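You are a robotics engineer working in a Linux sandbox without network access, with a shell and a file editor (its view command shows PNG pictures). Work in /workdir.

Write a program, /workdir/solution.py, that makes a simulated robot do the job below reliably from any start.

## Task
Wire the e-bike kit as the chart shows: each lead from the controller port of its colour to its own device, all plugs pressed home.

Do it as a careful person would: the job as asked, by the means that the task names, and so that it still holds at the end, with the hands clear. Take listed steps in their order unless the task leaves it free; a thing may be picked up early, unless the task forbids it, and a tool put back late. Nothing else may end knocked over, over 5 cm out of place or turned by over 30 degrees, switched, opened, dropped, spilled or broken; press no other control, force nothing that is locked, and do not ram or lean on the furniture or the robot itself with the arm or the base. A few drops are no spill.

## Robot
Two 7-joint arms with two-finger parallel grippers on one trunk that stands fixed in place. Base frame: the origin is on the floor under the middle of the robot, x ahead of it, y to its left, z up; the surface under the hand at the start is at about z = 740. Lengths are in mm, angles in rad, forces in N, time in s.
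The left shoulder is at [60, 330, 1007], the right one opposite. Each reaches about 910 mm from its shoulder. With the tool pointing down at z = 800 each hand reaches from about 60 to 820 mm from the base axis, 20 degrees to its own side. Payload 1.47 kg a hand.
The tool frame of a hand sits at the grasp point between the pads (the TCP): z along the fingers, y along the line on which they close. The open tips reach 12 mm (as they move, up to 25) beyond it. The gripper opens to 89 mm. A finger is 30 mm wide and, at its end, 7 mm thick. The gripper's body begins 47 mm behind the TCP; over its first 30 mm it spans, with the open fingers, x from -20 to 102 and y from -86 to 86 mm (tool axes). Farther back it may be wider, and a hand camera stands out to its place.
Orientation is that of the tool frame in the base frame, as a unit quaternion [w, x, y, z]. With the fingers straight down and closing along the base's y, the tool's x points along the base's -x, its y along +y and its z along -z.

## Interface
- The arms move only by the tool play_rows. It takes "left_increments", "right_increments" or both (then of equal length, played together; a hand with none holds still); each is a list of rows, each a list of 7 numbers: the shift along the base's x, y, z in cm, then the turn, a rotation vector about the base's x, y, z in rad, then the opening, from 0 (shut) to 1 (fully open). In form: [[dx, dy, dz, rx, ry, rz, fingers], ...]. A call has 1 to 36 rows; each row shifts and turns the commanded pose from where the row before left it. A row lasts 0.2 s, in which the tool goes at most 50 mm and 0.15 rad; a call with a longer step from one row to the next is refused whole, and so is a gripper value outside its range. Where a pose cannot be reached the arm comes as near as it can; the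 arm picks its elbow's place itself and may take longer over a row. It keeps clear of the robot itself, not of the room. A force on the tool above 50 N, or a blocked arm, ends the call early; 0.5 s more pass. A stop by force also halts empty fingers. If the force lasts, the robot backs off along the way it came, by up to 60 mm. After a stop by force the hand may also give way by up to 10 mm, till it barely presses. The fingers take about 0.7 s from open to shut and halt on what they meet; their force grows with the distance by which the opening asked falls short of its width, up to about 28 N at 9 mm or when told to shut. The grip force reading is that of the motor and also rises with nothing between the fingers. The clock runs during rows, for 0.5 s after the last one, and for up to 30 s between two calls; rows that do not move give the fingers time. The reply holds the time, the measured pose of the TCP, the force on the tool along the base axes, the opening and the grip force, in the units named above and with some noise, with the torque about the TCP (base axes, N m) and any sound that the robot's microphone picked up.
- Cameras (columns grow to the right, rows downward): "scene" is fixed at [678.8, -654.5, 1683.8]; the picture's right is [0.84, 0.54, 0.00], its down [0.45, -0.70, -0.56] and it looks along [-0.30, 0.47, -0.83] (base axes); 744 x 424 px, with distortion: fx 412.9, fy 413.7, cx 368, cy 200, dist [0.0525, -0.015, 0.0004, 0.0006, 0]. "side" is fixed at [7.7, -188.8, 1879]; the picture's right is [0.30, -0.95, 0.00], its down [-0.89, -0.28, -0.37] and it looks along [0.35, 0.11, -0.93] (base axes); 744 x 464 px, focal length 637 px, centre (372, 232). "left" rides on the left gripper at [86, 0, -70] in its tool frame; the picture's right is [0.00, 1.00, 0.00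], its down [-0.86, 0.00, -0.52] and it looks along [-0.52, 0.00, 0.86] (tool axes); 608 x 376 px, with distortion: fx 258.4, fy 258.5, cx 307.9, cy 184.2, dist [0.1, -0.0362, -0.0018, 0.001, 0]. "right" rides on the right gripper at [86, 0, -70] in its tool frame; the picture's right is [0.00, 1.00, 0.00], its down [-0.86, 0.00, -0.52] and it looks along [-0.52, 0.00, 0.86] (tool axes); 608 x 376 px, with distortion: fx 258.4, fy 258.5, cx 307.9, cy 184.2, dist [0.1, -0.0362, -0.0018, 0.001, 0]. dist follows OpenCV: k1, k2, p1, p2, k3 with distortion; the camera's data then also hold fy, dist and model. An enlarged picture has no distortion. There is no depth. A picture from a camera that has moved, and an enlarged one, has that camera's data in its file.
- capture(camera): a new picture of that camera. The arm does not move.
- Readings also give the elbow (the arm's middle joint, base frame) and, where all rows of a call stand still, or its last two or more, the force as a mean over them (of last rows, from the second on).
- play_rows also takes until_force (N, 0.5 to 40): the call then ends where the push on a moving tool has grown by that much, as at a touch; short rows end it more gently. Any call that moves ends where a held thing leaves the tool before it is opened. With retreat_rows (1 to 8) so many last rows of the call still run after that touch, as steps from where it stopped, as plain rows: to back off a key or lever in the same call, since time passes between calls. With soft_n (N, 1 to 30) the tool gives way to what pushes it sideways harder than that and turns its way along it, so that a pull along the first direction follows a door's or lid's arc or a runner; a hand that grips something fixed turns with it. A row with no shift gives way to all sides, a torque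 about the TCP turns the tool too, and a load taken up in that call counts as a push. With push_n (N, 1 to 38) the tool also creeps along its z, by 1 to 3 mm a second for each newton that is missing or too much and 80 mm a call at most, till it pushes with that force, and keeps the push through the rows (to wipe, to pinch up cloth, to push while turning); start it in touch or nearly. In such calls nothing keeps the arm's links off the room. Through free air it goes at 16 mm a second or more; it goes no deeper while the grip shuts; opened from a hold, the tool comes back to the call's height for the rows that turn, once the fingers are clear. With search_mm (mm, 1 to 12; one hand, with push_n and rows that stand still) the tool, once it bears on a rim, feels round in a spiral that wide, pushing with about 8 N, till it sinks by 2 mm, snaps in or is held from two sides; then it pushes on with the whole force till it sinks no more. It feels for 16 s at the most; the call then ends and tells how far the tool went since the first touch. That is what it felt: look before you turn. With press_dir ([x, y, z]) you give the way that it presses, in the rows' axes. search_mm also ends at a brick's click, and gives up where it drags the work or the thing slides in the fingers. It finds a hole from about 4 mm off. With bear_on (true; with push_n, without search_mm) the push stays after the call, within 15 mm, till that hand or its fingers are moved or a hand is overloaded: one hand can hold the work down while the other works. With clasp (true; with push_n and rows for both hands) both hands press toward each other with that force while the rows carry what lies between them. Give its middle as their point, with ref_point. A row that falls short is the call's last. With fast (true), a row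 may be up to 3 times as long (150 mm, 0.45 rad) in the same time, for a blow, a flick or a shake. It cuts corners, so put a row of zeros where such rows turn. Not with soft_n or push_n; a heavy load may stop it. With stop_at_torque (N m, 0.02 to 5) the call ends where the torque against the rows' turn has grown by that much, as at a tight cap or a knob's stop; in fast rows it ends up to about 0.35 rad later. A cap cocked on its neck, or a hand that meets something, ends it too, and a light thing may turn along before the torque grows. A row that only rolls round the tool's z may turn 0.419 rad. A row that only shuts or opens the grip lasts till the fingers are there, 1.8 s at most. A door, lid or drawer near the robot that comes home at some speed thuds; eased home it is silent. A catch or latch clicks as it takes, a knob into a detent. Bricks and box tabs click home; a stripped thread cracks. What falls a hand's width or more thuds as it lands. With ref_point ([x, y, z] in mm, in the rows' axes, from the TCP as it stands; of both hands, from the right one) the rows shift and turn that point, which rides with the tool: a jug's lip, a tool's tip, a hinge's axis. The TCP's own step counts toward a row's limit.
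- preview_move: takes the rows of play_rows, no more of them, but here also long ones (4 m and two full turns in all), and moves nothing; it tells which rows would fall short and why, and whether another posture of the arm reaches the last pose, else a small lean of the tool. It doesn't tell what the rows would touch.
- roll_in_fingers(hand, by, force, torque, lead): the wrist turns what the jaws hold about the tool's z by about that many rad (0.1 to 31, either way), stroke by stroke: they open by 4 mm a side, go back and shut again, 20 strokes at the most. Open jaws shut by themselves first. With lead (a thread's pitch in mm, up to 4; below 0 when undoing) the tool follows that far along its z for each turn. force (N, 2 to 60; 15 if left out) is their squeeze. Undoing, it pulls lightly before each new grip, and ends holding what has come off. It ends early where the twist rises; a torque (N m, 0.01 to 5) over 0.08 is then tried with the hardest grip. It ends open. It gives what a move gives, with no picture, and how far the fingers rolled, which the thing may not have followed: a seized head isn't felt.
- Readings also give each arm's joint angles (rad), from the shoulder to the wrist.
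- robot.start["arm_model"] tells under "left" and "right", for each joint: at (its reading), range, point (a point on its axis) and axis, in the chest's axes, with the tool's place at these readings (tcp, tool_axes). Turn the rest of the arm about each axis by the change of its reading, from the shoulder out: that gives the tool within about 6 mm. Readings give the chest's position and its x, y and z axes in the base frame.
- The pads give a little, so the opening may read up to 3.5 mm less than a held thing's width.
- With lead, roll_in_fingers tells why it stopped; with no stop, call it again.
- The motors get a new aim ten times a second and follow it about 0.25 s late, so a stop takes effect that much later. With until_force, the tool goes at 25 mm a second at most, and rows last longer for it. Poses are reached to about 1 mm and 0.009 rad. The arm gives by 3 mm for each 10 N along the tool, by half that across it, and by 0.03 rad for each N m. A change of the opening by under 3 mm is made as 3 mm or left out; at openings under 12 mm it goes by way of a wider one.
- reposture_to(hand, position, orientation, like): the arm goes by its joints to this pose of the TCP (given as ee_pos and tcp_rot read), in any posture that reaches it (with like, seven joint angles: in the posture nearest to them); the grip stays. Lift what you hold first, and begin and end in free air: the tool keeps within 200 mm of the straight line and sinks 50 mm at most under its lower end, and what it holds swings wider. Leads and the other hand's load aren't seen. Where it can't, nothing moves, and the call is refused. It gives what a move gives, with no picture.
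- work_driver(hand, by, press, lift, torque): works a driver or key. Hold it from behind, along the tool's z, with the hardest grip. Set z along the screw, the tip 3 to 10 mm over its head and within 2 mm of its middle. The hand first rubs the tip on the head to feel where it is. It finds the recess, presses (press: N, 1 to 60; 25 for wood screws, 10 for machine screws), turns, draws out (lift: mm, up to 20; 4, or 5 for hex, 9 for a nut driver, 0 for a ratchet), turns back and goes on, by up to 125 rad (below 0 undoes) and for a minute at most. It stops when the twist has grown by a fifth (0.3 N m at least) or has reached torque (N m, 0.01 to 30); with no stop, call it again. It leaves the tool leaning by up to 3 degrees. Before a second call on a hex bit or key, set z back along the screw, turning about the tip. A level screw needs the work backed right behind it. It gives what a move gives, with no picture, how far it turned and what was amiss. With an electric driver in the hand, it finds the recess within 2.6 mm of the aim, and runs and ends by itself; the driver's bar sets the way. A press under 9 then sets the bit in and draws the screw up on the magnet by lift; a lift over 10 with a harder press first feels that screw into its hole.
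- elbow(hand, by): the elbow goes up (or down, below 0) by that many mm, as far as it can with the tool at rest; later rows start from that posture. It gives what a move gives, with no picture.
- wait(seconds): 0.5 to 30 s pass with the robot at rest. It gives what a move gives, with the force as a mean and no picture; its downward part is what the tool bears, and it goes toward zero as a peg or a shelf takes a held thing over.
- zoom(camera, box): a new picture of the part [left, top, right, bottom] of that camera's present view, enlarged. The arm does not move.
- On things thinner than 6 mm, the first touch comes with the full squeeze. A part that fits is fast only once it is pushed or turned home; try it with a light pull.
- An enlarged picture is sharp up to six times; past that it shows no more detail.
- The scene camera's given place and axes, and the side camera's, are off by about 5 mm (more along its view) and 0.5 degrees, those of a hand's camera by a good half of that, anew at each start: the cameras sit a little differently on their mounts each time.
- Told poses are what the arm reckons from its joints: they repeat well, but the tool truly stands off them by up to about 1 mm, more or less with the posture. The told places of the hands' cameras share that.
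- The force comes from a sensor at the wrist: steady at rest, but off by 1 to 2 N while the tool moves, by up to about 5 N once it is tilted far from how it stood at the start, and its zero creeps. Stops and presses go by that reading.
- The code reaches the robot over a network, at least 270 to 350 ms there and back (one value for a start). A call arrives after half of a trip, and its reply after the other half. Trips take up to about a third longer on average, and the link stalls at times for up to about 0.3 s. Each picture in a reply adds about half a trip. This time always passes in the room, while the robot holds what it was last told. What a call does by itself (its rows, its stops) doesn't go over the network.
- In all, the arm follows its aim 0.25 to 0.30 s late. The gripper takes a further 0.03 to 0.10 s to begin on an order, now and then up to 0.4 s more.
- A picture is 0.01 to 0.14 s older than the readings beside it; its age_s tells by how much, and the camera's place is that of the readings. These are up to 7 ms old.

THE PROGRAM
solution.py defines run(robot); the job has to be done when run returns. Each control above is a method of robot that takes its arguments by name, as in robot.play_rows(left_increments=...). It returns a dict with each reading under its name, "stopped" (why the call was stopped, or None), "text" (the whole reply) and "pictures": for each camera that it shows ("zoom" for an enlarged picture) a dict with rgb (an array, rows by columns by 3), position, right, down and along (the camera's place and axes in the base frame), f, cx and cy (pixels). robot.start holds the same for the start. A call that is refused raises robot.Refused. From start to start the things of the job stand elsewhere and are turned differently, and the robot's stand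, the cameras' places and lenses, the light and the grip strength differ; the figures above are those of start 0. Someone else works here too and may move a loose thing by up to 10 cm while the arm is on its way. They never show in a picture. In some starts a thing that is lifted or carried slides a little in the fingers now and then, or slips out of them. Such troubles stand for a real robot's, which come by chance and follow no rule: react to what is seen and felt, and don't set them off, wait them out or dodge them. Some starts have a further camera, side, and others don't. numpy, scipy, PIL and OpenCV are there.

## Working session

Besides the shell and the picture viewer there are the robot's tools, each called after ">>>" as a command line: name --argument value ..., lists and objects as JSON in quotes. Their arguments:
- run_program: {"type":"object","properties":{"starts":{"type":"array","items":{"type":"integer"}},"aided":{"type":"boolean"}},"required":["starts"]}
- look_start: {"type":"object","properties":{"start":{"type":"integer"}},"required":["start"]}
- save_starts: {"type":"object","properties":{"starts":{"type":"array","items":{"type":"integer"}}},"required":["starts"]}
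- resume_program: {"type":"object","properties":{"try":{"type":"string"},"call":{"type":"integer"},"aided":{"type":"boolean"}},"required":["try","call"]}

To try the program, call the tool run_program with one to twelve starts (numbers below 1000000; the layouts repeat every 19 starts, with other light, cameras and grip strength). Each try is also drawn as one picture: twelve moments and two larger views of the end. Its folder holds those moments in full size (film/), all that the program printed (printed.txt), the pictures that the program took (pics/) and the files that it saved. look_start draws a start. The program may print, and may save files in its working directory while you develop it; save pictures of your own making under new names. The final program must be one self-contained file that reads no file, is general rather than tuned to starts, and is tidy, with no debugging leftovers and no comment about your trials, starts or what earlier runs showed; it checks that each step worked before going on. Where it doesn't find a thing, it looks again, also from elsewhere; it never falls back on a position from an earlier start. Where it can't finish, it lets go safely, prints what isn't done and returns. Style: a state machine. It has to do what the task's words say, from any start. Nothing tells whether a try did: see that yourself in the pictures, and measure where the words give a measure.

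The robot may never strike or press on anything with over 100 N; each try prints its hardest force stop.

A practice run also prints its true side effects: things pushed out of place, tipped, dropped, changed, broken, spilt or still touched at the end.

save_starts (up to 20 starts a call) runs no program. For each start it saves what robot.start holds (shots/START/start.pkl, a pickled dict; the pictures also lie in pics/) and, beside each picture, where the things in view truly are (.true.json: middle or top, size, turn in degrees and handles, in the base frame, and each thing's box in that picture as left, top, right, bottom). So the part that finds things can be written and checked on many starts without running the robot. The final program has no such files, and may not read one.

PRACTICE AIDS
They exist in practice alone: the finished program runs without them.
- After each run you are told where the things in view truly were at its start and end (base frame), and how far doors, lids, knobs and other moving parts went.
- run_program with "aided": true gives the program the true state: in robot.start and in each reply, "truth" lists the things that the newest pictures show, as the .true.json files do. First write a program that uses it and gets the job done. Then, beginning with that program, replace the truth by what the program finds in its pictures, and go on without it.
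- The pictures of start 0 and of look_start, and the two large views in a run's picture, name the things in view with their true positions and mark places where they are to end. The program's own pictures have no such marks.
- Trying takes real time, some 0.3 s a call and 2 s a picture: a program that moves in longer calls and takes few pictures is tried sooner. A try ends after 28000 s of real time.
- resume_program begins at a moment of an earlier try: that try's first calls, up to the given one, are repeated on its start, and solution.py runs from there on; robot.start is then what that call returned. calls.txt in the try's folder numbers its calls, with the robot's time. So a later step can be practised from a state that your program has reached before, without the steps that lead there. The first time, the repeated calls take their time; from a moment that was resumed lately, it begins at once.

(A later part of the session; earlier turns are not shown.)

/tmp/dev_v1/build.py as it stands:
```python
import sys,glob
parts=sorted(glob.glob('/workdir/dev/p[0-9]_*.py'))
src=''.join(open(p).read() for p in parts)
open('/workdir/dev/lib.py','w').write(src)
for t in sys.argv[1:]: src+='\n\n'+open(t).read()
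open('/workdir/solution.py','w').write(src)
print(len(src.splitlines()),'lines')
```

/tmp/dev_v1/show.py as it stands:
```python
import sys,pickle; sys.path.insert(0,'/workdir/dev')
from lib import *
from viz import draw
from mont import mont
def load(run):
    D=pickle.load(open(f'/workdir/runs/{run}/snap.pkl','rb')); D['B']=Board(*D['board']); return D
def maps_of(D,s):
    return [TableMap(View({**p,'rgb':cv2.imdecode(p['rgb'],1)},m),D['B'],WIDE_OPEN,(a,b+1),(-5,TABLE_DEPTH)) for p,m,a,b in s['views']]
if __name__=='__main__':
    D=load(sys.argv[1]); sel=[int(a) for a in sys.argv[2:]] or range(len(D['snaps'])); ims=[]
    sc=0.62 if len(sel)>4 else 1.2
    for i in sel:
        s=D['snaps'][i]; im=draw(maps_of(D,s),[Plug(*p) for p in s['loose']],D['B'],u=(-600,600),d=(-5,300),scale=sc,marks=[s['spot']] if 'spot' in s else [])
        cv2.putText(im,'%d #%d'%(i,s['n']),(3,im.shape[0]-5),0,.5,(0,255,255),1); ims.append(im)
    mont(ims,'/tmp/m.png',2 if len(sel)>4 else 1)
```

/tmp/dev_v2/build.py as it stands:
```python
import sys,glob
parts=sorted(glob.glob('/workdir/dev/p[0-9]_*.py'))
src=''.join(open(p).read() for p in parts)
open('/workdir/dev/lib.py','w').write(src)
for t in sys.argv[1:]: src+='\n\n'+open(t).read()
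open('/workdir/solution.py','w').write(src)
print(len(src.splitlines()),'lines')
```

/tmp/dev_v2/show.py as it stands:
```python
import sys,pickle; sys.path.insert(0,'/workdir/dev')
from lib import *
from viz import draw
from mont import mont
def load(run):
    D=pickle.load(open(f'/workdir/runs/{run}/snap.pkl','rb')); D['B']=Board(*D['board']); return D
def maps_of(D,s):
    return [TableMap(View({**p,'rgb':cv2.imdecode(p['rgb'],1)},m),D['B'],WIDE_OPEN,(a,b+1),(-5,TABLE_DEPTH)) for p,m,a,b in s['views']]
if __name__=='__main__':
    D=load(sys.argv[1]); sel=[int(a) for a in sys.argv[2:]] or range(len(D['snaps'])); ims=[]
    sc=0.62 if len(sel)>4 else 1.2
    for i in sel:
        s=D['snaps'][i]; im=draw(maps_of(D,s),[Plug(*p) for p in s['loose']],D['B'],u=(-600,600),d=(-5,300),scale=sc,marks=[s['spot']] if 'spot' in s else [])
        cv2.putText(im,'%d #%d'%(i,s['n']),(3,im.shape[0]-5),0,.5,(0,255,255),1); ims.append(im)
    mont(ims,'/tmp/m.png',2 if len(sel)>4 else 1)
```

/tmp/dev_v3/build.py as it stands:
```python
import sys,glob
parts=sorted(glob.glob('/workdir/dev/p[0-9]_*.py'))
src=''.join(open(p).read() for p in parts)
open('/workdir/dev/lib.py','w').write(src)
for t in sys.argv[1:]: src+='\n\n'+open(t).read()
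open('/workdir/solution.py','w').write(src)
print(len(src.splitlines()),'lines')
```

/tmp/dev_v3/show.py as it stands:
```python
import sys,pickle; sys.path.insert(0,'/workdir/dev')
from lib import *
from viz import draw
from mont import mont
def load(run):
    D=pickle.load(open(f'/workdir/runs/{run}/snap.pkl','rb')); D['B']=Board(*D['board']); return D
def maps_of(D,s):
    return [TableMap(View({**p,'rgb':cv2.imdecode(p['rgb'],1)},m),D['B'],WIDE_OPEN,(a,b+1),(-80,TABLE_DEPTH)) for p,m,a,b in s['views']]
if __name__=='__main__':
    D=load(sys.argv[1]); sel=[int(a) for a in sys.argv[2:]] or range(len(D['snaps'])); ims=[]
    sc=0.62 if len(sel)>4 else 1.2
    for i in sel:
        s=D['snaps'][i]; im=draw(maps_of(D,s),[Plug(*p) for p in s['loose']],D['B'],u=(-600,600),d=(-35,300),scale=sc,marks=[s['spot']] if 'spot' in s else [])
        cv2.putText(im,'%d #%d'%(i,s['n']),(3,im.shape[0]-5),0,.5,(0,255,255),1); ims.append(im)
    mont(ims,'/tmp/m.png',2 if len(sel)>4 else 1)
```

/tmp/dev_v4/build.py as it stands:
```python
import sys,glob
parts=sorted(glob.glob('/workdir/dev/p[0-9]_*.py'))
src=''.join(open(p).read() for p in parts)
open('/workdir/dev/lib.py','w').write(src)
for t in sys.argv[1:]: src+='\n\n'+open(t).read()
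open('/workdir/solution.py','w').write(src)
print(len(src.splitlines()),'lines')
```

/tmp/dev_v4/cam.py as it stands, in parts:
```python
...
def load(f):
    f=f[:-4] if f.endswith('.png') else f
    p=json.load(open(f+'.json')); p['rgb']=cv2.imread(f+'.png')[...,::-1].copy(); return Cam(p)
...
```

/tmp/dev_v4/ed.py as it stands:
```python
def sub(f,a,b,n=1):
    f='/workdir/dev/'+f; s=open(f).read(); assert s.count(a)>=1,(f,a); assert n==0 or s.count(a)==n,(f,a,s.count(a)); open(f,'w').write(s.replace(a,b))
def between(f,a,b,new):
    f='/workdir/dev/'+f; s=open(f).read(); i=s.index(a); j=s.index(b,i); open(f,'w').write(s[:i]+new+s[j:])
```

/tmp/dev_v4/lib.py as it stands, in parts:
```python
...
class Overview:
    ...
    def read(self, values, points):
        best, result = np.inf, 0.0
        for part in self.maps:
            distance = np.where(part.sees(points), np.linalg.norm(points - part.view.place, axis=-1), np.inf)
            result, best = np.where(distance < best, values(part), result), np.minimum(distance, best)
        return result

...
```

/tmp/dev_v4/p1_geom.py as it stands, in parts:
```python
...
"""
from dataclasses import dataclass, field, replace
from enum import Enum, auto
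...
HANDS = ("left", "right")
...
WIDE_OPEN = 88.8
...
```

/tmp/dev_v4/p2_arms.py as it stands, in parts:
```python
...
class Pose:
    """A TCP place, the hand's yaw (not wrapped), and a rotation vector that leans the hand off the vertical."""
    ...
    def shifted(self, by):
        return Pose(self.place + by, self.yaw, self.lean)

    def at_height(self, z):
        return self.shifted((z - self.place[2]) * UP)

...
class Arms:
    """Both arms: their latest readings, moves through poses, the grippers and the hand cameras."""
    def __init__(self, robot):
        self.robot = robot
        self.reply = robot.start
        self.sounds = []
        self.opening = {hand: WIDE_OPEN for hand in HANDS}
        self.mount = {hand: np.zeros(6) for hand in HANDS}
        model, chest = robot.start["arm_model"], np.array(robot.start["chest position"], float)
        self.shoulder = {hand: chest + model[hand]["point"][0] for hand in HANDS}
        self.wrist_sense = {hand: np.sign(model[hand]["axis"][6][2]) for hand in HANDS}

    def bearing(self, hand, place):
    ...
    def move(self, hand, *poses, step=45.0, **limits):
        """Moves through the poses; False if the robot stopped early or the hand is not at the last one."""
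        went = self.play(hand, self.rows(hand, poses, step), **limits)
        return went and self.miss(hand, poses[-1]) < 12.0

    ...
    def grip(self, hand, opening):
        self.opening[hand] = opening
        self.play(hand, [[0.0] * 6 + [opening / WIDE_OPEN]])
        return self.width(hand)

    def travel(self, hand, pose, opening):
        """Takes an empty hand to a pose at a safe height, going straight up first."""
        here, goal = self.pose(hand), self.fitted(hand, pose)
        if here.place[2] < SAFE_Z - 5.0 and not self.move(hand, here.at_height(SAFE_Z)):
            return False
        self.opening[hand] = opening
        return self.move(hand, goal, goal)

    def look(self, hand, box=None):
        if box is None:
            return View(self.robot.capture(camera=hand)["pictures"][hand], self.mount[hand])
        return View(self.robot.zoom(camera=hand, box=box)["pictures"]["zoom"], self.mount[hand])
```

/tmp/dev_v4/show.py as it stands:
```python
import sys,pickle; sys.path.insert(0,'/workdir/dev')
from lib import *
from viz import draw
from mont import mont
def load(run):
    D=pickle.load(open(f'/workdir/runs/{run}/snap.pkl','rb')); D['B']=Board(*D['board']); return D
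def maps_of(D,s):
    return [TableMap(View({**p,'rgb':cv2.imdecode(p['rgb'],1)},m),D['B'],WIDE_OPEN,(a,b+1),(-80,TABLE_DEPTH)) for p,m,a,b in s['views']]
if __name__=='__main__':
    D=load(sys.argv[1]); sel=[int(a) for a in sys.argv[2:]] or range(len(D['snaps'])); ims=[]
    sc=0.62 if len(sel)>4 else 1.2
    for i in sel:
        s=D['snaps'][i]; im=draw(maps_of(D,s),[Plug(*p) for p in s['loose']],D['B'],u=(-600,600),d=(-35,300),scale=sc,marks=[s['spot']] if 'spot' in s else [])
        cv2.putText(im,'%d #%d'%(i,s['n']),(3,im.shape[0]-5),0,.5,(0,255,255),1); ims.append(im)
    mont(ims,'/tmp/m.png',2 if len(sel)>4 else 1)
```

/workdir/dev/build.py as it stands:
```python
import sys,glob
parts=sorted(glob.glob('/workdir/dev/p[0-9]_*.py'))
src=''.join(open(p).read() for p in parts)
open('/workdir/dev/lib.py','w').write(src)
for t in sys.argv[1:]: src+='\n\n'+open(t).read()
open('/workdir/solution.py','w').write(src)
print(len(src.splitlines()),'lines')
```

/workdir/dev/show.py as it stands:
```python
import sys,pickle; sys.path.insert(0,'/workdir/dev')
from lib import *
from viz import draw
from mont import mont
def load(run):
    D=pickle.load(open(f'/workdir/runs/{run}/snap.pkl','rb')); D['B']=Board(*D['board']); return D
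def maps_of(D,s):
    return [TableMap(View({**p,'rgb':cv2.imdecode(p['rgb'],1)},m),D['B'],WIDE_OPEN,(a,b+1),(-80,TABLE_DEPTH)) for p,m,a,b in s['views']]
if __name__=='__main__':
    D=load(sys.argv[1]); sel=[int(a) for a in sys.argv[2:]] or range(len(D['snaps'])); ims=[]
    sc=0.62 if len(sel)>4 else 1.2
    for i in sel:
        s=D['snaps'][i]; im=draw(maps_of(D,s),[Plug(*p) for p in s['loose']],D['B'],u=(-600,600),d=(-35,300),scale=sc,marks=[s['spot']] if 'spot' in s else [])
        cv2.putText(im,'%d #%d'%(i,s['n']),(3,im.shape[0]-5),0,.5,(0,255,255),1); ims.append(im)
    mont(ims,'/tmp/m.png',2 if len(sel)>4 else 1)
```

```bash
cd /workdir; sed -n 630,656p runs/020_start33/trace.txt | cut -c1-150;  sed -n 798,890p runs/020_start33/trace.txt | cut -c1-110; python3 dev/show.py 020_start33 2 3 4 5 14 15 16 17 20 21 22
```

```text
   GRASP left yellow port=None cable=0 spot=(49,197,7.0) yaw=-130 open=26 roll=0.00 pitch=0.00 lane=85 like=0.97
== AIM #468
     #469 t929 l n19 uf=None -> (50,197,150.5) F[0.1, -0.1, 0.6] w25.5 j7 -1.30  
     #470 zoom left
   GRASP left yellow port=None cable=0 spot=(50,200,7.0) yaw=-128 open=26 roll=0.00 pitch=0.00 lane=85 like=0.98
== TAKE #470
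     #471 t930 l n1 uf=None -> (49,200,150.4) F[0.4, 0.0, 0.5] w25.5 j7 -1.25  
     #472 t935 l n3 uf=6.0 -> (50,200,43.7) F[-0.2, -0.1, 0.4] w25.5 j7 -1.67  
     #473 t937 l n4 uf=3.0 -> (50,200,31.2) F[0.1, -0.4, 0.6] w25.5 j7 -1.71  
     #474 t940 l n10 uf=3.0 -> (49,200,24.6) F[-0.2, 0.0, 0.0] w25.5 j7 -1.73  STOP stopped in row 9 (left hand): the force on the tool changed by as 
     #475 t940 l n1 uf=None -> (49,200,24.6) F[0.0, -0.2, 0.1] w25.5 j7 -1.73  
     #476 t942 l n1 uf=None -> (49,200,25.1) F[0.0, -0.1, 0.1] w14.5 j7 -1.73  
   held [ 5.5  0.  18.1]
== LAY_DOWN #476
     #478 t947 l n11 uf=5.0 -> (49,214,87.2) F[0.7, -0.3, 0.1] w14.5 j7 -0.45  
     #479 t951 l n15 uf=4.0 -> (50,214,27.7) F[0.5, -0.3, 0.5] w14.5 j7 -0.71  
== LET_GO #479
     #480 t952 l n1 uf=None -> (49,214,27.8) F[0.3, -0.4, 0.4] w26.0 j7 -0.71  
     #481 t954 l n3 uf=None -> (49,214,149.8) F[-0.1, -0.9, 0.4] w26.0 j7 -0.23  
== LOOK #481
     #482 t957 l n12 uf=None -> (280,98,312.7) F[0.3, -0.3, 0.5] w88.8 j7 0.58  
     #483 capture left
     #484 t960 l n8 uf=None -> (571,202,260.2) F[-0.1, -0.2, 0.2] w88.8 j7 0.11  
     #485 t963 r n7 uf=None -> (-281,98,312.3) F[-0.3, -0.2, -0.6] w88.8 j7 0.25  
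     #486 capture right
   loose y(368,132)/111/0.97 y(53,223)/-141/0.98
== CHOOSE #486
   GRASP left yellow port=yellow cable=0 spot=(65,236,7.0) yaw=-128 open=26 roll=0.00 pitch=0.00 lane=220 like
== AIM #588
     #589 t1193 l n19 uf=None -> (65,235,149.8) F[0.7, -0.4, 0.5] w25.5 j7 -0.40  
     #590 zoom left
   GRASP left yellow port=yellow cable=0 spot=(64,239,7.0) yaw=-126 open=26 roll=0.00 pitch=0.00 lane=220 like
== TAKE #590
     #591 t1194 l n1 uf=None -> (65,238,149.9) F[0.5, -0.4, 0.4] w25.5 j7 -0.36  
     #592 t1199 l n3 uf=6.0 -> (64,239,44.1) F[0.6, -0.4, 0.3] w25.5 j7 -0.35  
     #593 t1201 l n4 uf=3.0 -> (64,238,31.5) F[0.4, -0.3, 0.2] w25.5 j7 -0.35  
     #594 t1203 l n11 uf=3.0 -> (64,238,25.6) F[0.4, -0.4, 1.0] w25.5 j7 -0.36  STOP stopped in row 9 (left ha
     #595 t1204 l n1 uf=None -> (64,238,25.8) F[0.6, -0.2, 0.5] w25.5 j7 -0.36  
     #596 t1206 l n1 uf=None -> (64,238,26.7) F[0.6, -0.4, 0.5] w14.5 j7 -0.36  
   held [ 5.9  0.  19.7]
== CARRY #596
     #597 t1223 l n26 uf=6.0 -> (-71,40,55.3) F[0.6, -0.3, 0.2] w14.5 j7 1.42  
== PUSH #597
     #598 t1224 l n1 uf=8.0 -> (-70,38,56.7) F[0.6, -0.2, 0.2] w14.5 j7 1.41  
     #599 t1225 l n1 uf=None -> (-68,33,56.1) F[0.5, -0.4, 0.0] w14.5 j7 1.41  
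     #600 t1226 l n1 uf=None -> (-68,33,56.1) F[0.4, -0.4, 0.1] w14.5 j7 1.41  
     #601 t1227 l n1 uf=None -> (-68,31,56.4) F[0.7, -0.4, 0.3] w14.5 j7 1.41  
     #602 t1228 l n1 uf=None -> (-68,30,55.9) F[0.3, -0.4, 0.3] w14.5 j7 1.41  
     #603 t1229 l n1 uf=None -> (-68,29,56.0) F[-2.0, 0.5, 0.9] w14.5 j7 1.40  
     #604 t1230 l n1 uf=None -> (-67,29,56.1) F[-3.5, -1.0, 0.7] w14.5 j7 1.40  
     #605 t1231 l n1 uf=None -> (-67,29,56.2) F[-8.3, -0.7, 0.2] w14.5 j7 1.40  
     #606 t1232 l n1 uf=None -> (-67,29,56.2) F[-8.6, -0.4, 0.1] w14.5 j7 1.40  
     #607 t1233 l n1 uf=None -> (-67,29,56.3) F[-12.2, 0.8, 0.9] w14.5 j7 1.40  
     #608 t1234 l n1 uf=None -> (-62,31,54.6) F[0.1, -0.3, -0.3] w14.5 j7 1.42  
     #609 t1235 l n3 uf=None -> (-70,37,55.8) F[0.6, -0.2, 0.1] w14.5 j7 1.42  
     #610 t1236 l n1 uf=8.0 -> (-70,37,56.9) F[0.6, -0.2, 0.0] w14.5 j7 1.42  
     #611 t1237 l n1 uf=None -> (-69,33,57.0) F[0.3, -0.5, 0.1] w14.5 j7 1.41  
     #612 t1238 l n1 uf=None -> (-68,31,57.1) F[0.7, -0.2, 0.1] w14.5 j7 1.41  
     #613 t1240 l n1 uf=None -> (-67,29,57.0) F[0.5, -0.2, 0.3] w14.5 j7 1.40  
     #614 t1240 l n1 uf=None -> (-67,28,57.0) F[-2.2, 0.0, 0.7] w14.5 j7 1.40  
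     #615 t1242 l n1 uf=None -> (-67,28,57.2) F[-4.4, 0.0, -0.2] w14.5 j7 1.40  
     #616 t1242 l n1 uf=None -> (-68,28,57.2) F[-7.9, 1.1, 0.2] w14.5 j7 1.40  
     #617 t1244 l n1 uf=None -> (-67,28,57.3) F[-11.9, 0.6, 0.5] w14.5 j7 1.39  
     #618 t1244 l n1 uf=None -> (-64,28,57.4) F[0.0, -0.6, 0.0] w14.5 j7 1.41  
     #619 t1246 l n3 uf=None -> (-71,38,58.9) F[0.3, -0.1, 0.2] w14.5 j7 1.41  
     #620 t1247 l n2 uf=8.0 -> (-70,37,58.7) F[0.2, -0.3, 0.2] w14.5 j7 1.41  
     #621 t1248 l n1 uf=None -> (-68,32,58.5) F[0.3, -0.4, 0.4] w14.5 j7 1.41  
     #622 t1249 l n1 uf=None -> (-68,32,58.6) F[0.5, -0.2, 0.5] w14.5 j7 1.41  
     #623 t1250 l n1 uf=None -> (-68,30,59.0) F[0.5, -0.1, 0.7] w14.5 j7 1.41  
     #624 t1251 l n1 uf=None -> (-67,29,58.1) F[-2.4, 0.1, -0.8] w14.5 j7 1.41  
     #625 t1252 l n1 uf=None -> (-67,29,58.1) F[-2.8, 0.2, -0.6] w14.5 j7 1.41  
     #626 t1253 l n1 uf=None -> (-67,29,58.1) F[-6.0, 0.4, -0.6] w14.5 j7 1.41  
     #627 t1254 l n1 uf=None -> (-67,29,58.1) F[-9.7, -0.2, -0.2] w14.5 j7 1.40  
     #628 t1255 l n1 uf=None -> (-67,29,58.1) F[-9.7, -0.1, -0.1] w14.5 j7 1.40  
     #629 t1256 l n1 uf=None -> (-67,28,58.3) F[-12.9, 0.3, -0.8] w14.5 j7 1.39  
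     #630 t1257 l n1 uf=None -> (-63,31,57.0) F[0.5, -0.7, -0.1] w14.5 j7 1.42  
     #631 t1259 l n3 uf=None -> (-70,36,53.7) F[0.5, -0.3, 0.4] w14.5 j7 1.42  
     #632 t1260 l n1 uf=8.0 -> (-68,39,56.0) F[0.6, -0.3, 0.2] w14.5 j7 1.42  
     #633 t1261 l n1 uf=None -> (-69,36,55.9) F[0.4, -0.5, 0.3] w14.5 j7 1.41  
     #634 t1262 l n1 uf=None -> (-68,33,55.7) F[0.6, -0.1, -0.2] w14.5 j7 1.41  
     #635 t1263 l n1 uf=None -> (-68,33,55.7) F[0.6, -0.2, 0.0] w14.5 j7 1.41  
     #636 t1264 l n1 uf=None -> (-67,30,55.5) F[0.6, -0.1, 0.2] w14.5 j7 1.40  
     #637 t1265 l n1 uf=None -> (-67,29,55.8) F[-1.0, -0.3, 0.6] w14.5 j7 1.39  
     #638 t1266 l n1 uf=None -> (-67,29,55.9) F[-2.9, -1.4, 0.3] w14.5 j7 1.40  
     #639 t1267 l n1 uf=None -> (-67,29,56.0) F[-5.9, -1.0, 0.7] w14.5 j7 1.39  
     #640 t1268 l n1 uf=None -> (-67,29,56.0) F[-8.6, -0.7, -0.2] w14.5 j7 1.39  
     #641 t1269 l n1 uf=None -> (-67,29,56.0) F[-8.8, -0.8, -0.4] w14.5 j7 1.39  
     #642 t1270 l n1 uf=None -> (-67,28,56.1) F[-14.2, 1.0, 0.8] w14.5 j7 1.38  
     #643 t1271 l n1 uf=None -> (-63,32,55.2) F[0.5, -0.5, 0.2] w14.5 j7 1.42  
     #644 t1272 l n2 uf=None -> (-68,38,56.0) F[1.0, -0.6, 0.1] w14.5 j7 1.41  
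     #645 t1273 l n2 uf=8.0 -> (-72,39,54.8) F[0.5, -0.4, 0.2] w14.5 j7 1.42  
     #646 t1274 l n1 uf=None -> (-72,39,54.8) F[0.4, -0.4, 0.1] w14.5 j7 1.42  
     #647 t1275 l n1 uf=None -> (-72,37,55.1) F[0.6, -0.6, 0.1] w14.5 j7 1.42  
     #648 t1277 l n1 uf=None -> (-71,34,55.2) F[0.3, -0.3, 0.2] w14.5 j7 1.42  
     #649 t1278 l n1 uf=None -> (-70,34,55.3) F[0.4, -0.4, 0.2] w14.5 j7 1.42  
     #650 t1279 l n1 uf=None -> (-70,32,55.1) F[0.7, -0.5, 0.2] w14.5 j7 1.41  
     #651 t1280 l n1 uf=None -> (-69,28,55.6) F[-0.2, -0.4, -0.1] w14.5 j7 1.41  
     #652 t1281 l n1 uf=None -> (-70,28,55.5) F[-2.0, -1.2, 0.5] w14.5 j7 1.41  
     #653 t1282 l n1 uf=None -> (-70,28,55.5) F[-4.7, -1.9, 0.9] w14.5 j7 1.40  
     #654 t1283 l n1 uf=None -> (-70,28,55.5) F[-4.5, -2.5, 0.4] w14.5 j7 1.40  
     #655 t1284 l n1 uf=None -> (-72,27,55.9) F[-6.7, -6.3, -1.1] w14.5 j7 1.40  
     #656 t1285 l n1 uf=None -> (-72,27,55.9) F[-6.4, -6.7, -1.4] w14.5 j7 1.40  
     #657 t1286 l n1 uf=None -> (-72,26,56.0) F[-7.2, -6.3, -1.6] w14.5 j7 1.40  
     #658 t1287 l n1 uf=None -> (-72,26,56.0) F[-7.4, -7.4, -2.2] w14.5 j7 1.40  
     #659 t1288 l n1 uf=None -> (-72,25,56.2) F[-8.6, -8.1, -2.3] w14.5 j7 1.39  
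     #660 t1289 l n1 uf=None -> (-72,24,56.3) F[-10.1, -7.5, -2.1] w14.5 j7 1.39  
     #661 t1290 l n1 uf=None -> (-72,23,56.2) F[-11.3, -7.1, -1.3] w14.5 j7 1.39  
     #662 t1291 l n1 uf=None -> (-72,23,56.2) F[-13.4, -6.0, -0.9] w14.5 j7 1.39  
     #663 t1292 l n1 uf=None -> (-72,23,56.3) F[-13.7, -5.9, -1.0] w14.5 j7 1.39  
     #664 t1293 l n1 uf=None -> (-72,23,56.2) F[-15.1, -5.9, -0.5] w14.5 j7 1.39  
     #665 t1294 l n1 uf=None -> (-72,19,56.1) F[-9.1, -10.1, -2.8] w14.5 j7 1.39 HEARD snap 
     #666 t1295 l n1 uf=None -> (-72,19,56.1) F[-15.7, -5.5, -2.2] w14.5 j7 1.40  
     #667 t1296 l n1 uf=None -> (-61,35,58.8) F[5.3, -29.1, -3.5] w16.5 j7 1.44  
   PUSHED LET_GO calls 70 grip 27.7
== LET_GO #667
     #668 t1298 l n1 uf=None -> (-64,37,58.4) F[0.7, -0.5, 0.1] w26.0 j7 1.43  
     #669 t1300 l n3 uf=None -> (-48,33,147.5) F[0.8, -0.9, 0.4] w26.0 j7 1.41  
== LOOK #669
     #670 t1303 l n10 uf=None -> (278,97,311.7) F[0.7, -0.4, 0.3] w88.8 j7 1.20  
     #671 capture left
```

View /tmp/m.png

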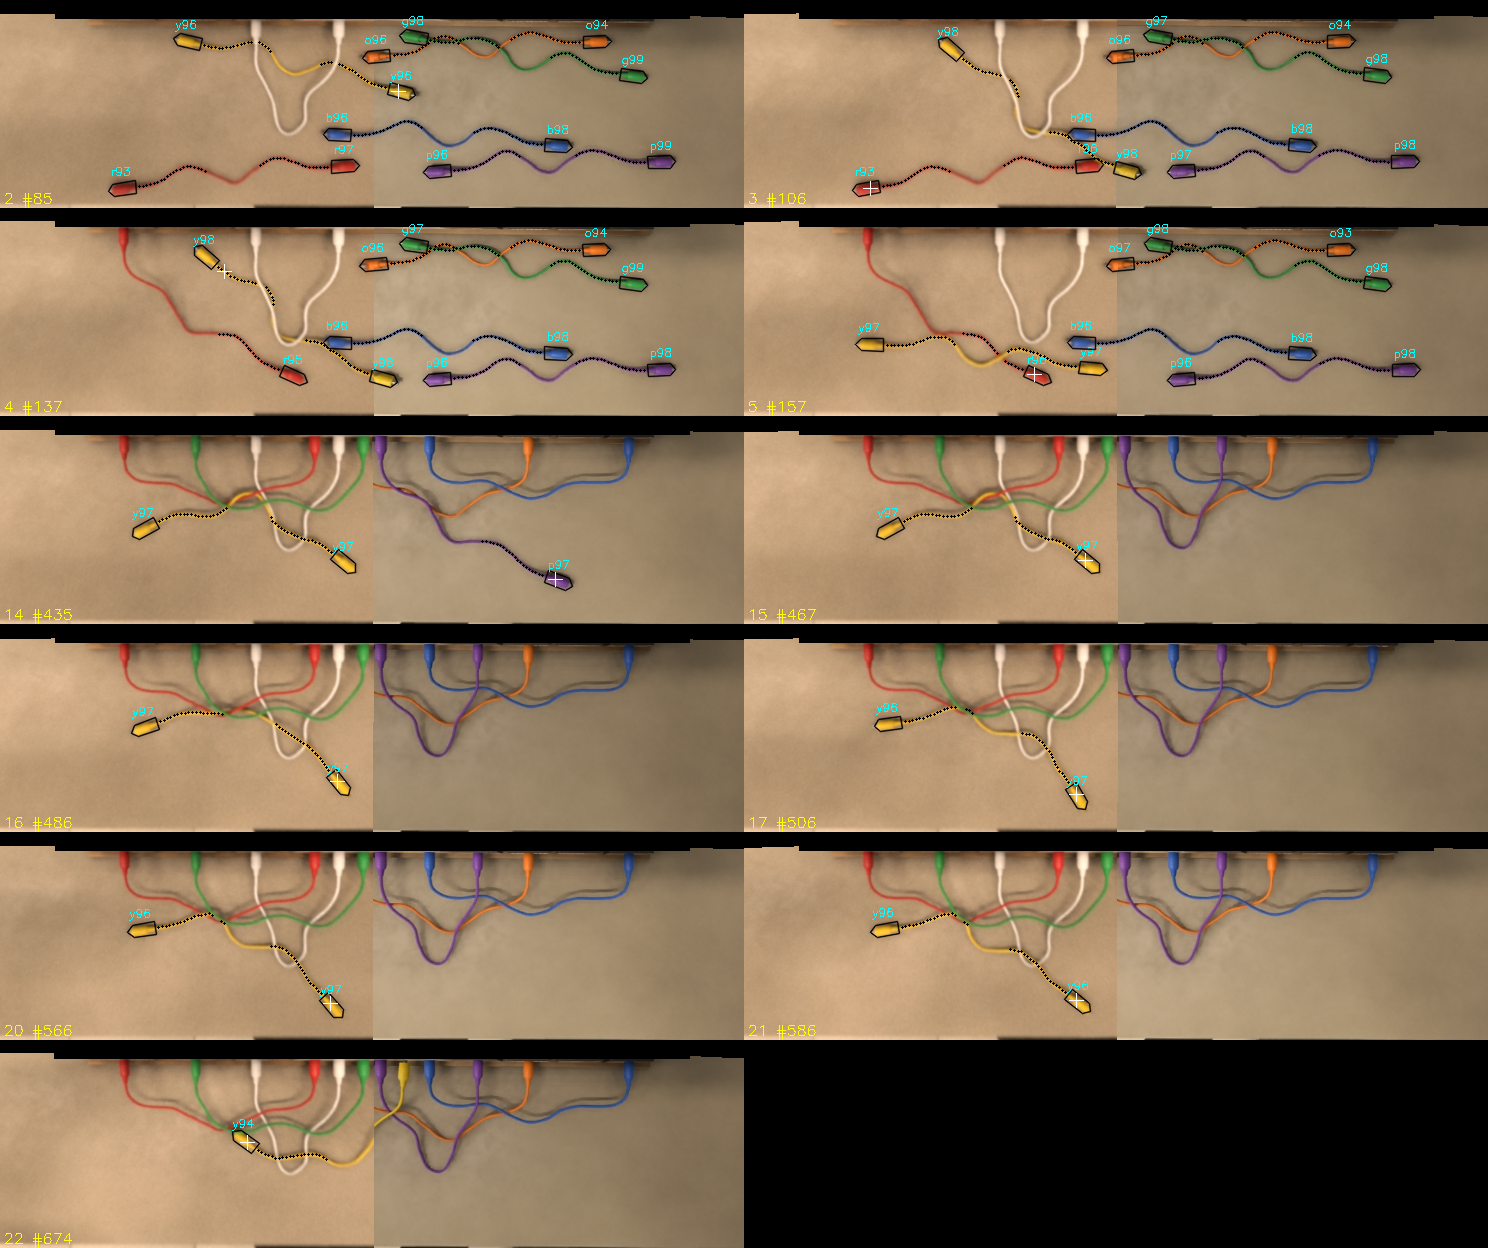

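```bash
cd /workdir; cat > dev/unload.py <<'E'
import re,glob,sys,numpy as np
np.set_printoptions(precision=1,suppress=True,linewidth=200)
rows=[]
for f in sorted(sum((glob.glob('runs/%s_*/trace.txt'%r) for r in sys.argv[1:]),[])):
    L=open(f).read().split('\n')
    for i,l in enumerate(L):
        if l.startswith('== PUSH'): i0=i
        if l.startswith('   PUSHED LET_GO'):
            def v(k):
                m=re.search(r'\((\S+),(\S+),(\S+)\) F\[(\S+), (\S+), (\S+)\]',L[k]); return np.array([float(x) for x in m.groups()])
            z=v(i0+1); a,b,c=v(i-2),v(i-1),v(i+2)
            rows.append((f[5:-10],L[i-1].split()[2],a[:3],b[:3]-a[:3],a[3:]-z[3:],b[3:]-z[3:],c[:3]-b[:3]))
Fb=np.array([r[4] for r in rows]); Fa=np.array([r[5] for r in rows]); J=np.array([r[6] for r in rows])
for n,A in(('before',Fb),('after',Fa),('jump on opening',J)): print(n); print(np.percentile(A,[0,2,25,50,75,98,100],axis=0).T)
for r in rows:
    if np.linalg.norm(r[5])>6: print(*r)
E
python3 dev/unload.py 019 020; grep -n "^ *\(59[89]\|60[0-9]\)\b" runs/020_start33/calls.txt | cut -c1-250 | head -14
```

```text
before
[[-21.  -16.9 -15.  -13.8 -12.7 -11.1  -9.8]
 [ -5.3  -1.3  -0.4   0.    0.5   1.7   2.6]
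 [ -2.5  -2.2  -1.2  -0.6   0.    1.    1.8]]
after
[[ -4.8  -3.7  -2.1  -0.9  -0.3   1.1   4.7]
 [-28.9  -2.1  -0.5   0.1   0.7   2.4   3. ]
 [ -4.6  -4.   -2.2  -1.2  -0.6   0.5   1.3]]
jump on opening
[[-3.  -1.   0.   0.   0.   1.   2. ]
 [-2.  -1.  -1.   0.   0.   1.   2. ]
 [-0.4 -0.1  0.1  0.5  1.   1.4  1.5]]
020_start33 l [-72.   19.   56.1] [11.  16.   2.7] [-16.3  -5.3  -2.4] [  4.7 -28.9  -3.7] [-3.   2.  -0.4]
598:598 1223.7 s play_rows
599:599 1224.8 s play_rows
600:600 1225.8 s play_rows
601:601 1226.8 s play_rows
602:602 1227.8 s play_rows
603:603 1228.9 s play_rows
604:604 1229.9 s play_rows
605:605 1231.0 s play_rows
606:606 1232.0 s play_rows
607:607 1233.0 s play_rows
608:608 1234.0 s play_rows
609:609 1235.4 s play_rows
```

```bash
cd /workdir; cat > dev/t_probe2.py <<'E'
def run(robot):
    np.set_printoptions(precision=2,suppress=True,linewidth=200)
    s=robot.start
    def show(r,n): print(n,r['left_ee_pos'],r['left_joint angles'],r['left_elbow'],'|',r['right_ee_pos'],r['right_elbow'])
    show(s,'start')
    if 'arm_model' in s: print(s['arm_model']['left']['range'])
    g=0.0
    print(robot.preview_move(left_increments=[[1.5,0,0,0,0,0,g],[0,-0.5,0,0,0,0,g]])['text'][:600])
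    r=robot.play_rows(left_increments=[[0,-1.0,0,0,0,0,g]]); show(r,'right'); print(r['text'][:500])
    r=robot.elbow(hand='left',by=200); show(r,'up'); print(r['text'][:300])
    print(robot.preview_move(left_increments=[[1.5,0,0,0,0,0,g],[0,-0.5,0,0,0,0,g]])['text'][:600])
    r=robot.play_rows(left_increments=[[0,-1.0,0,0,0,0,g]]); show(r,'right')
E
python3 dev/build.py dev/t_probe2.py
```

```text
1472 lines
```

>>> resume_program --try "020_start33" --call 597

```text
start 33: the program ran to its end; ended at 1226 s after 5 calls; force stops 0; side effects: eb yellow lead a is still touched; picture: runs/021_start33/film.png
truly, at the start (base frame, mm): red lead middle [288.0, 194.0, 743.0]; red plug middle [300.0, 13.0, 747.0], turned -174.0 degrees; red plug middle [262.0, 374.0, 747.0], turned 6.0 degrees; green lead middle [480.0, -277.0, 745.0]; green plug middle [509.0, -97.0, 747.0], turned -17.0 degrees; green plug middle [448.0, -455.0, 747.0], turned 174.0 degrees; white lead middle [449.0, 197.0, 743.0]; white plug middle [404.0, 21.0, 747.0], turned 167.0 degrees; white plug middle [481.0, 377.0, 747.0], turned -12.0 degrees; purple lead middle [309.0, -319.0, 743.0]; purple plug middle [293.0, -138.0, 747.0], turned 3.0 degrees; purple plug middle [311.0, -501.0, 747.0], turned -178.0 degrees; orange lead middle [498.0, -214.0, 743.0]; orange plug middle [476.0, -34.0, 747.0], turned 5.0 degrees; orange plug middle [504.0, -395.0, 747.0], turned -177.0 degrees; yellow lead middle [467.0, 92.0, 743.0]
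truly, at the end (base frame, mm): red lead middle [457.0, 218.0, 767.0]; red plug middle [522.0, 78.0, 776.0], turned -86.0 degrees; red plug middle [522.0, 361.0, 776.0], turned -76.0 degrees; green lead middle [445.0, 130.0, 767.0]; green plug middle [522.0, 255.0, 776.0], turned 90.0 degrees; green plug middle [522.0, 6.0, 776.0], turned 90.0 degrees; white lead middle [423.0, 103.0, 757.0]; white plug middle [522.0, 42.0, 776.0], turned -98.0 degrees; white plug middle [522.0, 165.0, 776.0], turned -86.0 degrees; purple lead middle [424.0, -138.0, 760.0]; purple plug middle [522.0, -66.0, 776.0], turned 97.0 degrees; purple plug middle [522.0, -210.0, 776.0], turned -88.0 degrees; orange lead middle [449.0, -158.0, 759.0]; orange plug middle [522.0, -30.0, 776.0], turned 80.0 degrees; orange plug middle [522.0, -285.0, 776.0], turned -90.0 degrees; yellow lead middle [395.0, 17.0, 756.0]
start [493.4, -101.5, 795.3] [3.061, -1.47, -1.583, 1.501, -1.466, 1.564, 1.417] [355.1, 301.0, 1035.9] | [330.5, -539.2, 999.7] [-84.9, -436.0, 1245.2]
[[-3.05433, 3.05433], [-2.02458, 2.05949], [-3.05433, 3.05433], [-0.05236, 3.15905], [-3.05433, 3.05433], [-1.65806, 3.10669], [-3.05433, 3.05433]]
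left hand would fall short: row 1, 2 (row 1: joint 1 at its end (1 is at the shoulder); short by 13.0 mm and 0.0 rad; another posture of the arm reaches the last pose)
right [493.5, -101.5, 795.6] [3.061, -1.47, -1.583, 1.501, -1.466, 1.564, 1.417] [355.1, 301.0, 1035.9] | [330.5, -539.2, 999.7] [-84.9, -436.0, 1245.2]
clock: 1223.9
left_ee_pos: [493.5, -101.5, 795.6]
left_tcp_rot: [0.001, 1.0, -0.002, -0.002]
left_contact_force: [0.6, -0.2, 0.3]
left_moment: [0.02, 0.08, 0.01]
left_grip_width: 14.5
left_grasp_force: 28.0
left_joint angles: [3.061, -1.47, -1.583, 1.501, -1.466, 1.564, 1.417]
left_elbow: [355.1, 301.0, 1035.9]
left hand out of reach, approached as far as the arm can: row 1 (row 1: joint 1 at its end (1 is at the shoulder); short by 10.0 mm and 0.0 rad)
right_ee_pos: [330.5, -539.2, 999.7]
right
up [493.6, -101.5, 795.6] [3.061, -1.443, -1.609, 1.503, -1.438, 1.541, 1.415] [354.1, 300.9, 1042.3] | [330.5, -539.2, 999.7] [-84.9, -436.0, 1245.2]
clock: 1225.1
left_ee_pos: [493.6, -101.5, 795.6]
left_tcp_rot: [0.001, 1.0, -0.002, -0.001]
left_contact_force: [0.5, -0.1, 0.4]
left_moment: [0.01, 0.07, 0.01]
left_grip_width: 14.5
left_grasp_force: 28.2
left_joint angles: [3.061, -1.443, -1.609, 1.503, -1.438, 1.541, 1.415]
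left_elbow: [354.1, 3
left hand would fall short: row 1, 2 (row 1: joint 1 at its end (1 is at the shoulder); short by 11.0 mm and 0.0 rad; another posture of the arm reaches the last pose)
right [493.4, -101.5, 795.6] [3.061, -1.443, -1.609, 1.503, -1.438, 1.541, 1.415] [354.1, 300.9, 1042.3] | [330.5, -539.2, 999.7] [-84.9, -436.0, 1245.2]
```

```bash
cd /workdir; for r in runs/020_start* runs/019_start7; do echo -n "${r:9} L: "; grep -E " l n[0-9]+ uf=None -> \(2(7|8)[0-9],9[0-9],31" $r/trace.txt | sed 's/.*j7 //' | awk '{printf "%.1f ",$1}'; echo; echo -n "        R: "; grep -E " r n[0-9]+ uf=None -> \(-2(7|8)[0-9],9[0-9],31" $r/trace.txt | sed 's/.*j7 //' | awk '{printf "%.1f ",$1}'; echo; done; python3 - <<'E'
import pickle,numpy as np
s=pickle.load(open('/workdir/shots/33/start.pkl','rb'))
for h in('left','right'):
    m=s['arm_model'][h]
    for k in m: print(h,k,np.round(m[k],2).tolist())
E
```

```text
start19 L: 0.3 0.4 0.5 0.5 0.3 0.4 0.4 0.4 0.4 0.4 0.4 0.3 0.4 0.4 0.6 0.5 
        R: 0.2 0.2 0.2 0.2 0.2 0.2 0.2 0.3 0.2 0.3 0.3 0.1 0.2 0.2 0.2 0.2 
start20 L: 0.3 0.4 0.3 0.2 0.3 0.3 0.3 0.3 0.3 0.3 0.3 0.3 0.3 0.3 
        R: 0.4 0.4 0.4 0.4 0.4 0.5 0.4 0.3 0.5 0.5 0.5 0.6 0.6 0.7 
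start21 L: 0.3 0.3 0.4 0.6 0.4 0.5 -0.1 -0.5 -0.5 -0.5 -0.5 -0.5 -0.5 -0.5 -0.5 -0.5 
        R: 0.3 0.3 0.3 0.3 0.3 0.3 0.3 0.3 0.3 -0.3 -0.4 -0.4 -0.4 -0.5 -0.7 -0.5 
start22 L: 0.4 0.5 0.6 0.7 0.8 0.2 0.2 0.2 0.2 0.2 0.3 0.3 0.3 0.3 0.3 0.3 0.3 0.3 
        R: 0.3 0.3 0.3 0.3 0.3 0.3 0.3 0.3 0.3 0.3 0.3 0.5 0.5 0.5 0.5 0.6 0.5 0.2 
start24 L: 
        R: -0.6 -0.6 -0.6 -0.6 -0.6 -0.6 -0.7 -0.7 -0.7 -0.7 -0.7 -0.6 -0.6 -0.7 -0.7 -0.7 -0.7 
start26 L: 0.2 0.2 0.2 0.3 0.3 0.2 0.3 0.3 0.2 0.2 0.2 0.2 0.2 0.2 0.2 0.2 
        R: 0.4 0.4 0.4 0.4 0.4 0.4 0.4 0.3 0.3 0.4 0.3 0.2 0.2 0.2 0.2 0.3 
start28 L: 0.2 0.2 0.3 0.3 0.4 0.2 0.2 0.2 0.2 0.2 0.3 0.2 0.4 0.3 0.4 0.4 0.4 
        R: 0.5 0.5 0.5 0.5 0.5 0.5 0.5 0.8 0.7 0.5 0.5 0.7 0.7 0.7 0.7 0.9 0.8 
start29 L: 0.3 0.4 0.5 0.5 0.3 0.2 0.2 0.2 0.2 0.2 0.2 0.2 0.2 0.2 0.2 0.3 0.2 0.2 
        R: 0.3 0.3 0.3 0.3 0.3 0.3 0.2 0.4 0.3 0.3 0.6 0.5 0.3 0.3 0.5 0.5 0.5 0.6 
start30 L: 0.6 0.7 0.6 0.6 0.7 0.3 0.3 0.3 0.3 0.3 0.2 0.2 0.2 0.2 0.2 0.2 0.2 
        R: -0.3 -0.3 -0.3 -0.1 -0.1 -0.2 0.1 -0.0 -0.1 -0.3 -0.3 -0.3 0.1 -0.1 -0.0 -0.1 -0.1 
start33 L: 0.4 0.6 0.6 0.7 0.8 0.8 0.9 0.9 0.4 0.5 0.5 0.5 0.5 0.5 0.5 0.5 0.6 0.7 0.8 0.9 1.0 1.1 1.2 
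        R: 0.3 0.3 0.3 0.3 0.3 0.3 0.3 0.2 0.2 0.2 0.3 0.2 0.2 0.3 0.4 0.3 0.2 0.3 0.3 0.3 0.3 0.2 0.2 
start34 L: 0.0 0.5 0.4 0.5 0.4 0.5 0.3 0.3 0.3 0.3 0.3 0.3 0.3 0.3 0.3 0.3 0.3 0.3 0.3 0.3 0.3 0.3 0.3 0.3 
        R: -0.2 -0.2 0.0 -0.1 -0.1 -0.1 -0.1 -0.1 -0.1 -0.1 -0.1 -0.1 -0.1 -0.1 -0.1 -0.1 -0.1 -0.1 -0.1 -0.1 -0.1 -0.1 -0.1 -0.1 
start36 L: -0.2 -0.2 -0.2 -0.1 -0.1 -0.1 -0.1 -0.1 -0.1 -0.2 -0.2 -0.3 -0.3 -0.1 -0.1 -0.1 -0.1 -0.1 -0.1 -0.1 
        R: 0.4 0.4 0.4 0.4 0.4 0.4 0.4 0.4 0.4 0.4 0.4 0.4 0.3 0.3 0.5 0.5 0.5 0.5 0.5 0.6 
start7 L: 0.2 0.2 0.2 0.3 0.3 0.3 0.4 0.3 0.4 0.3 0.5 -0.4 -0.6 -0.6 -0.7 -0.7 -0.7 -0.7 -0.7 -0.7 -0.7 -0.7 -0.7 -0.7 -0.3 -0.4 -0.6 -0.6 -0.5 -0.5 -0.5 
        R: 0.4 0.4 0.4 0.4 0.4 0.4 0.4 0.4 0.4 0.4 0.4 0.4 0.4 0.4 0.4 0.3 0.1 0.2 0.3 0.2 0.3 0.3 0.3 0.4 0.4 0.4 0.4 0.4 0.4 0.4 0.4 
left at [1.06, -0.36, -0.37, 1.99, -0.13, 1.5, -2.42]
left range [[-3.05, 3.05], [-2.02, 2.06], [-3.05, 3.05], [-0.05, 3.16], [-3.05, 3.05], [-1.66, 3.11], [-3.05, 3.05]]
left point [[60.0, 330.0, 0.0], [60.0, 330.0, 0.0], [8.7, 420.9, 273.8], [47.7, 390.4, 291.2], [315.4, 169.2, 342.9], [315.4, 169.2, 342.9], [372.6, 119.2, 245.8]]
left axis [[0.0, 0.0, -1.0], [0.87, 0.49, 0.0], [0.18, -0.31, -0.93], [0.65, 0.75, -0.13], [-0.75, 0.66, 0.07], [0.66, 0.75, 0.0], [0.0, -0.0, 1.0]]Traceback (most recent call last):
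  File "<stdin>", line 5, in <module>
    return _wrapfunc(a, 'round', decimals=decimals, out=out)
    return _wrapit(obj, method, *args, **kwds)
    result = getattr(arr, method)(*args, **kwds)
numpy._core._exceptions._UFuncOutputCastingError: Cannot cast ufunc 'multiply' output from dtype('float64') to dtype('bool') with casting rule 'same_kind'
```

```bash
cd /workdir; cat > /tmp/e.py <<'E'
import sys; sys.path.insert(0,'/workdir/dev')
from ed import *
sub('p2_arms.py','''        self.wrist_sense = {hand: np.sign(model[hand]["axis"][6][2]) for hand in HANDS}
''','''        self.foot_sense = {hand: np.sign(model[hand]["axis"][0][2]) for hand in HANDS}
        self.wrist_sense = {hand: np.sign(model[hand]["axis"][6][2]) for hand in HANDS}
''')
sub('p2_arms.py','''    def look(self, hand, box=None):''','''    def unwind(self, hand):
        """Turns the upper arm back if it has crept round, as it does over many moves; needs free air about the hand."""
        joints, pose = self.reply[f"{hand}_joint angles"], self.pose(hand)
        if abs(joints[2]) > 0.6:
            bearing = self.bearing(hand, pose.place)
            like = [self.foot_sense[hand] * bearing, 0.0, 0.0, joints[3], 0.0, joints[5],
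                    self.wrist_sense[hand] * (pose.yaw - bearing)]
            with suppress(self.robot.Refused):
                self.reply = self.robot.reposture_to(hand=hand, position=self.reply[f"{hand}_ee_pos"],
                                                     orientation=self.reply[f"{hand}_tcp_rot"],
                                                     like=[float(angle) for angle in like])

    def look(self, hand, box=None):''')
sub('p1_geom.py','from dataclasses','from contextlib import suppress\nfrom dataclasses')
E
python3 /tmp/e.py; cat > dev/t_probe2.py <<'E'
def run(robot):
    A=Arms(robot); h='left'
    def show(n): r=A.reply; print(n,r['clock'],r['left_ee_pos'],r['left_tcp_rot'],r['left_joint angles'],r['left_elbow'],r['stopped'] if 'stopped' in r else '')
    A.opening[h]=0.0; A.move(h,A.pose(h).shifted(np.array([-120.,60,0]))); A.move(h,A.pose(h).at_height(770)); A.grip(h,30.)
    A.travel(h,Pose(np.array([438.,250,1051]),0.0),WIDE_OPEN); show('lookout')
    A.unwind(h); show('unwound'); print(A.reply['text'][-300:])
    A.travel(h,Pose(np.array([500.,-100,900]),0.0),WIDE_OPEN); show('port')
    A.travel(h,Pose(np.array([438.,250,1051]),0.0),WIDE_OPEN); show('lookout')
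    A.travel(h,Pose(np.array([330.,540,1000]),0.0),WIDE_OPEN); show('park')
    A.travel(h,Pose(np.array([438.,250,1051]),0.0),WIDE_OPEN); show('lookout')
E
python3 dev/build.py dev/t_probe2.py
```

```text
1484 lines
```

>>> resume_program --try "020_start33" --call 597

```text
start 33: the program ran to its end; ended at 1248 s after 10 calls; force stops 0; side effects: none; picture: runs/022_start33/film.png
truly, at the start (base frame, mm): red lead middle [288.0, 194.0, 743.0]; red plug middle [300.0, 13.0, 747.0], turned -174.0 degrees; red plug middle [262.0, 374.0, 747.0], turned 6.0 degrees; green lead middle [480.0, -277.0, 745.0]; green plug middle [509.0, -97.0, 747.0], turned -17.0 degrees; green plug middle [448.0, -455.0, 747.0], turned 174.0 degrees; white lead middle [449.0, 197.0, 743.0]; white plug middle [404.0, 21.0, 747.0], turned 167.0 degrees; white plug middle [481.0, 377.0, 747.0], turned -12.0 degrees; purple lead middle [309.0, -319.0, 743.0]; purple plug middle [293.0, -138.0, 747.0], turned 3.0 degrees; purple plug middle [311.0, -501.0, 747.0], turned -178.0 degrees; orange lead middle [498.0, -214.0, 743.0]; orange plug middle [476.0, -34.0, 747.0], turned 5.0 degrees; orange plug middle [504.0, -395.0, 747.0], turned -177.0 degrees; yellow lead middle [467.0, 92.0, 743.0]
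truly, at the end (base frame, mm): red lead middle [457.0, 218.0, 767.0]; red plug middle [522.0, 78.0, 776.0], turned -86.0 degrees; red plug middle [522.0, 361.0, 776.0], turned -75.0 degrees; green lead middle [445.0, 130.0, 768.0]; green plug middle [522.0, 255.0, 776.0], turned 90.0 degrees; green plug middle [522.0, 6.0, 776.0], turned 90.0 degrees; white lead middle [423.0, 103.0, 758.0]; white plug middle [522.0, 42.0, 776.0], turned -98.0 degrees; white plug middle [522.0, 165.0, 776.0], turned -86.0 degrees; purple lead middle [424.0, -137.0, 760.0]; purple plug middle [522.0, -66.0, 776.0], turned 97.0 degrees; purple plug middle [522.0, -210.0, 776.0], turned -88.0 degrees; orange lead middle [449.0, -158.0, 759.0]; orange plug middle [522.0, -30.0, 776.0], turned 79.0 degrees; yellow lead middle [315.0, 71.0, 743.0]; yellow plug middle [380.0, -43.0, 747.0], turned -91.0 degrees
lookout 1231.0 [438.4, 249.9, 1051.2] [0.002, 1.0, -0.002, 0.0] [2.112, -1.388, -0.874, 1.997, -1.054, 2.091, 1.173] [239.9, 551.1, 1093.8] None
unwound 1235.0 [438.8, 249.6, 1050.7] [0.002, 1.0, -0.003, -0.001] [-0.443, -0.372, 0.545, 2.112, 0.197, 1.358, 0.023] [13.0, 278.1, 1296.2] None
-0.8, -1.2]
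right_moment: [0.11, -0.11, 0.0]
right_grip_width: 88.8
right_grasp_force: 0.1
right_joint angles: [0.412, -0.756, -0.831, 2.354, -0.543, 1.379, -0.148]
right_elbow: [-84.9, -436.0, 1245.2]
chest position: [0.1, 0.1, 1006.9]
chest axes: [[1.0, 0.0, 0.0], [0.0, 1.0, 0.0], [0.0, 0.0, 1.0]]
port 1238.6 [500.2, -98.6, 902.0] [-0.001, 1.0, 0.003, 0.002] [0.216, 0.682, 0.771, 1.464, -0.497, 1.196, 1.065] [261.2, 248.0, 1211.1] None
lookout 1241.4 [437.4, 249.1, 1050.6] [0.001, 1.0, -0.001, 0.0] [-0.469, -0.386, 0.567, 2.117, 0.209, 1.36, 0.017] [11.0, 273.9, 1294.9] None
park 1244.6 [331.1, 539.7, 1000.1] [0.0, 1.0, -0.001, -0.001] [-0.675, -0.454, 0.014, 2.379, 0.007, 1.216, -0.667] [-2.8, 278.9, 1293.0] None
lookout 1247.7 [437.7, 250.8, 1050.8] [0.0, 1.0, -0.001, -0.001] [-0.469, -0.384, 0.564, 2.115, 0.206, 1.361, 0.016] [10.8, 273.9, 1295.1] None
```

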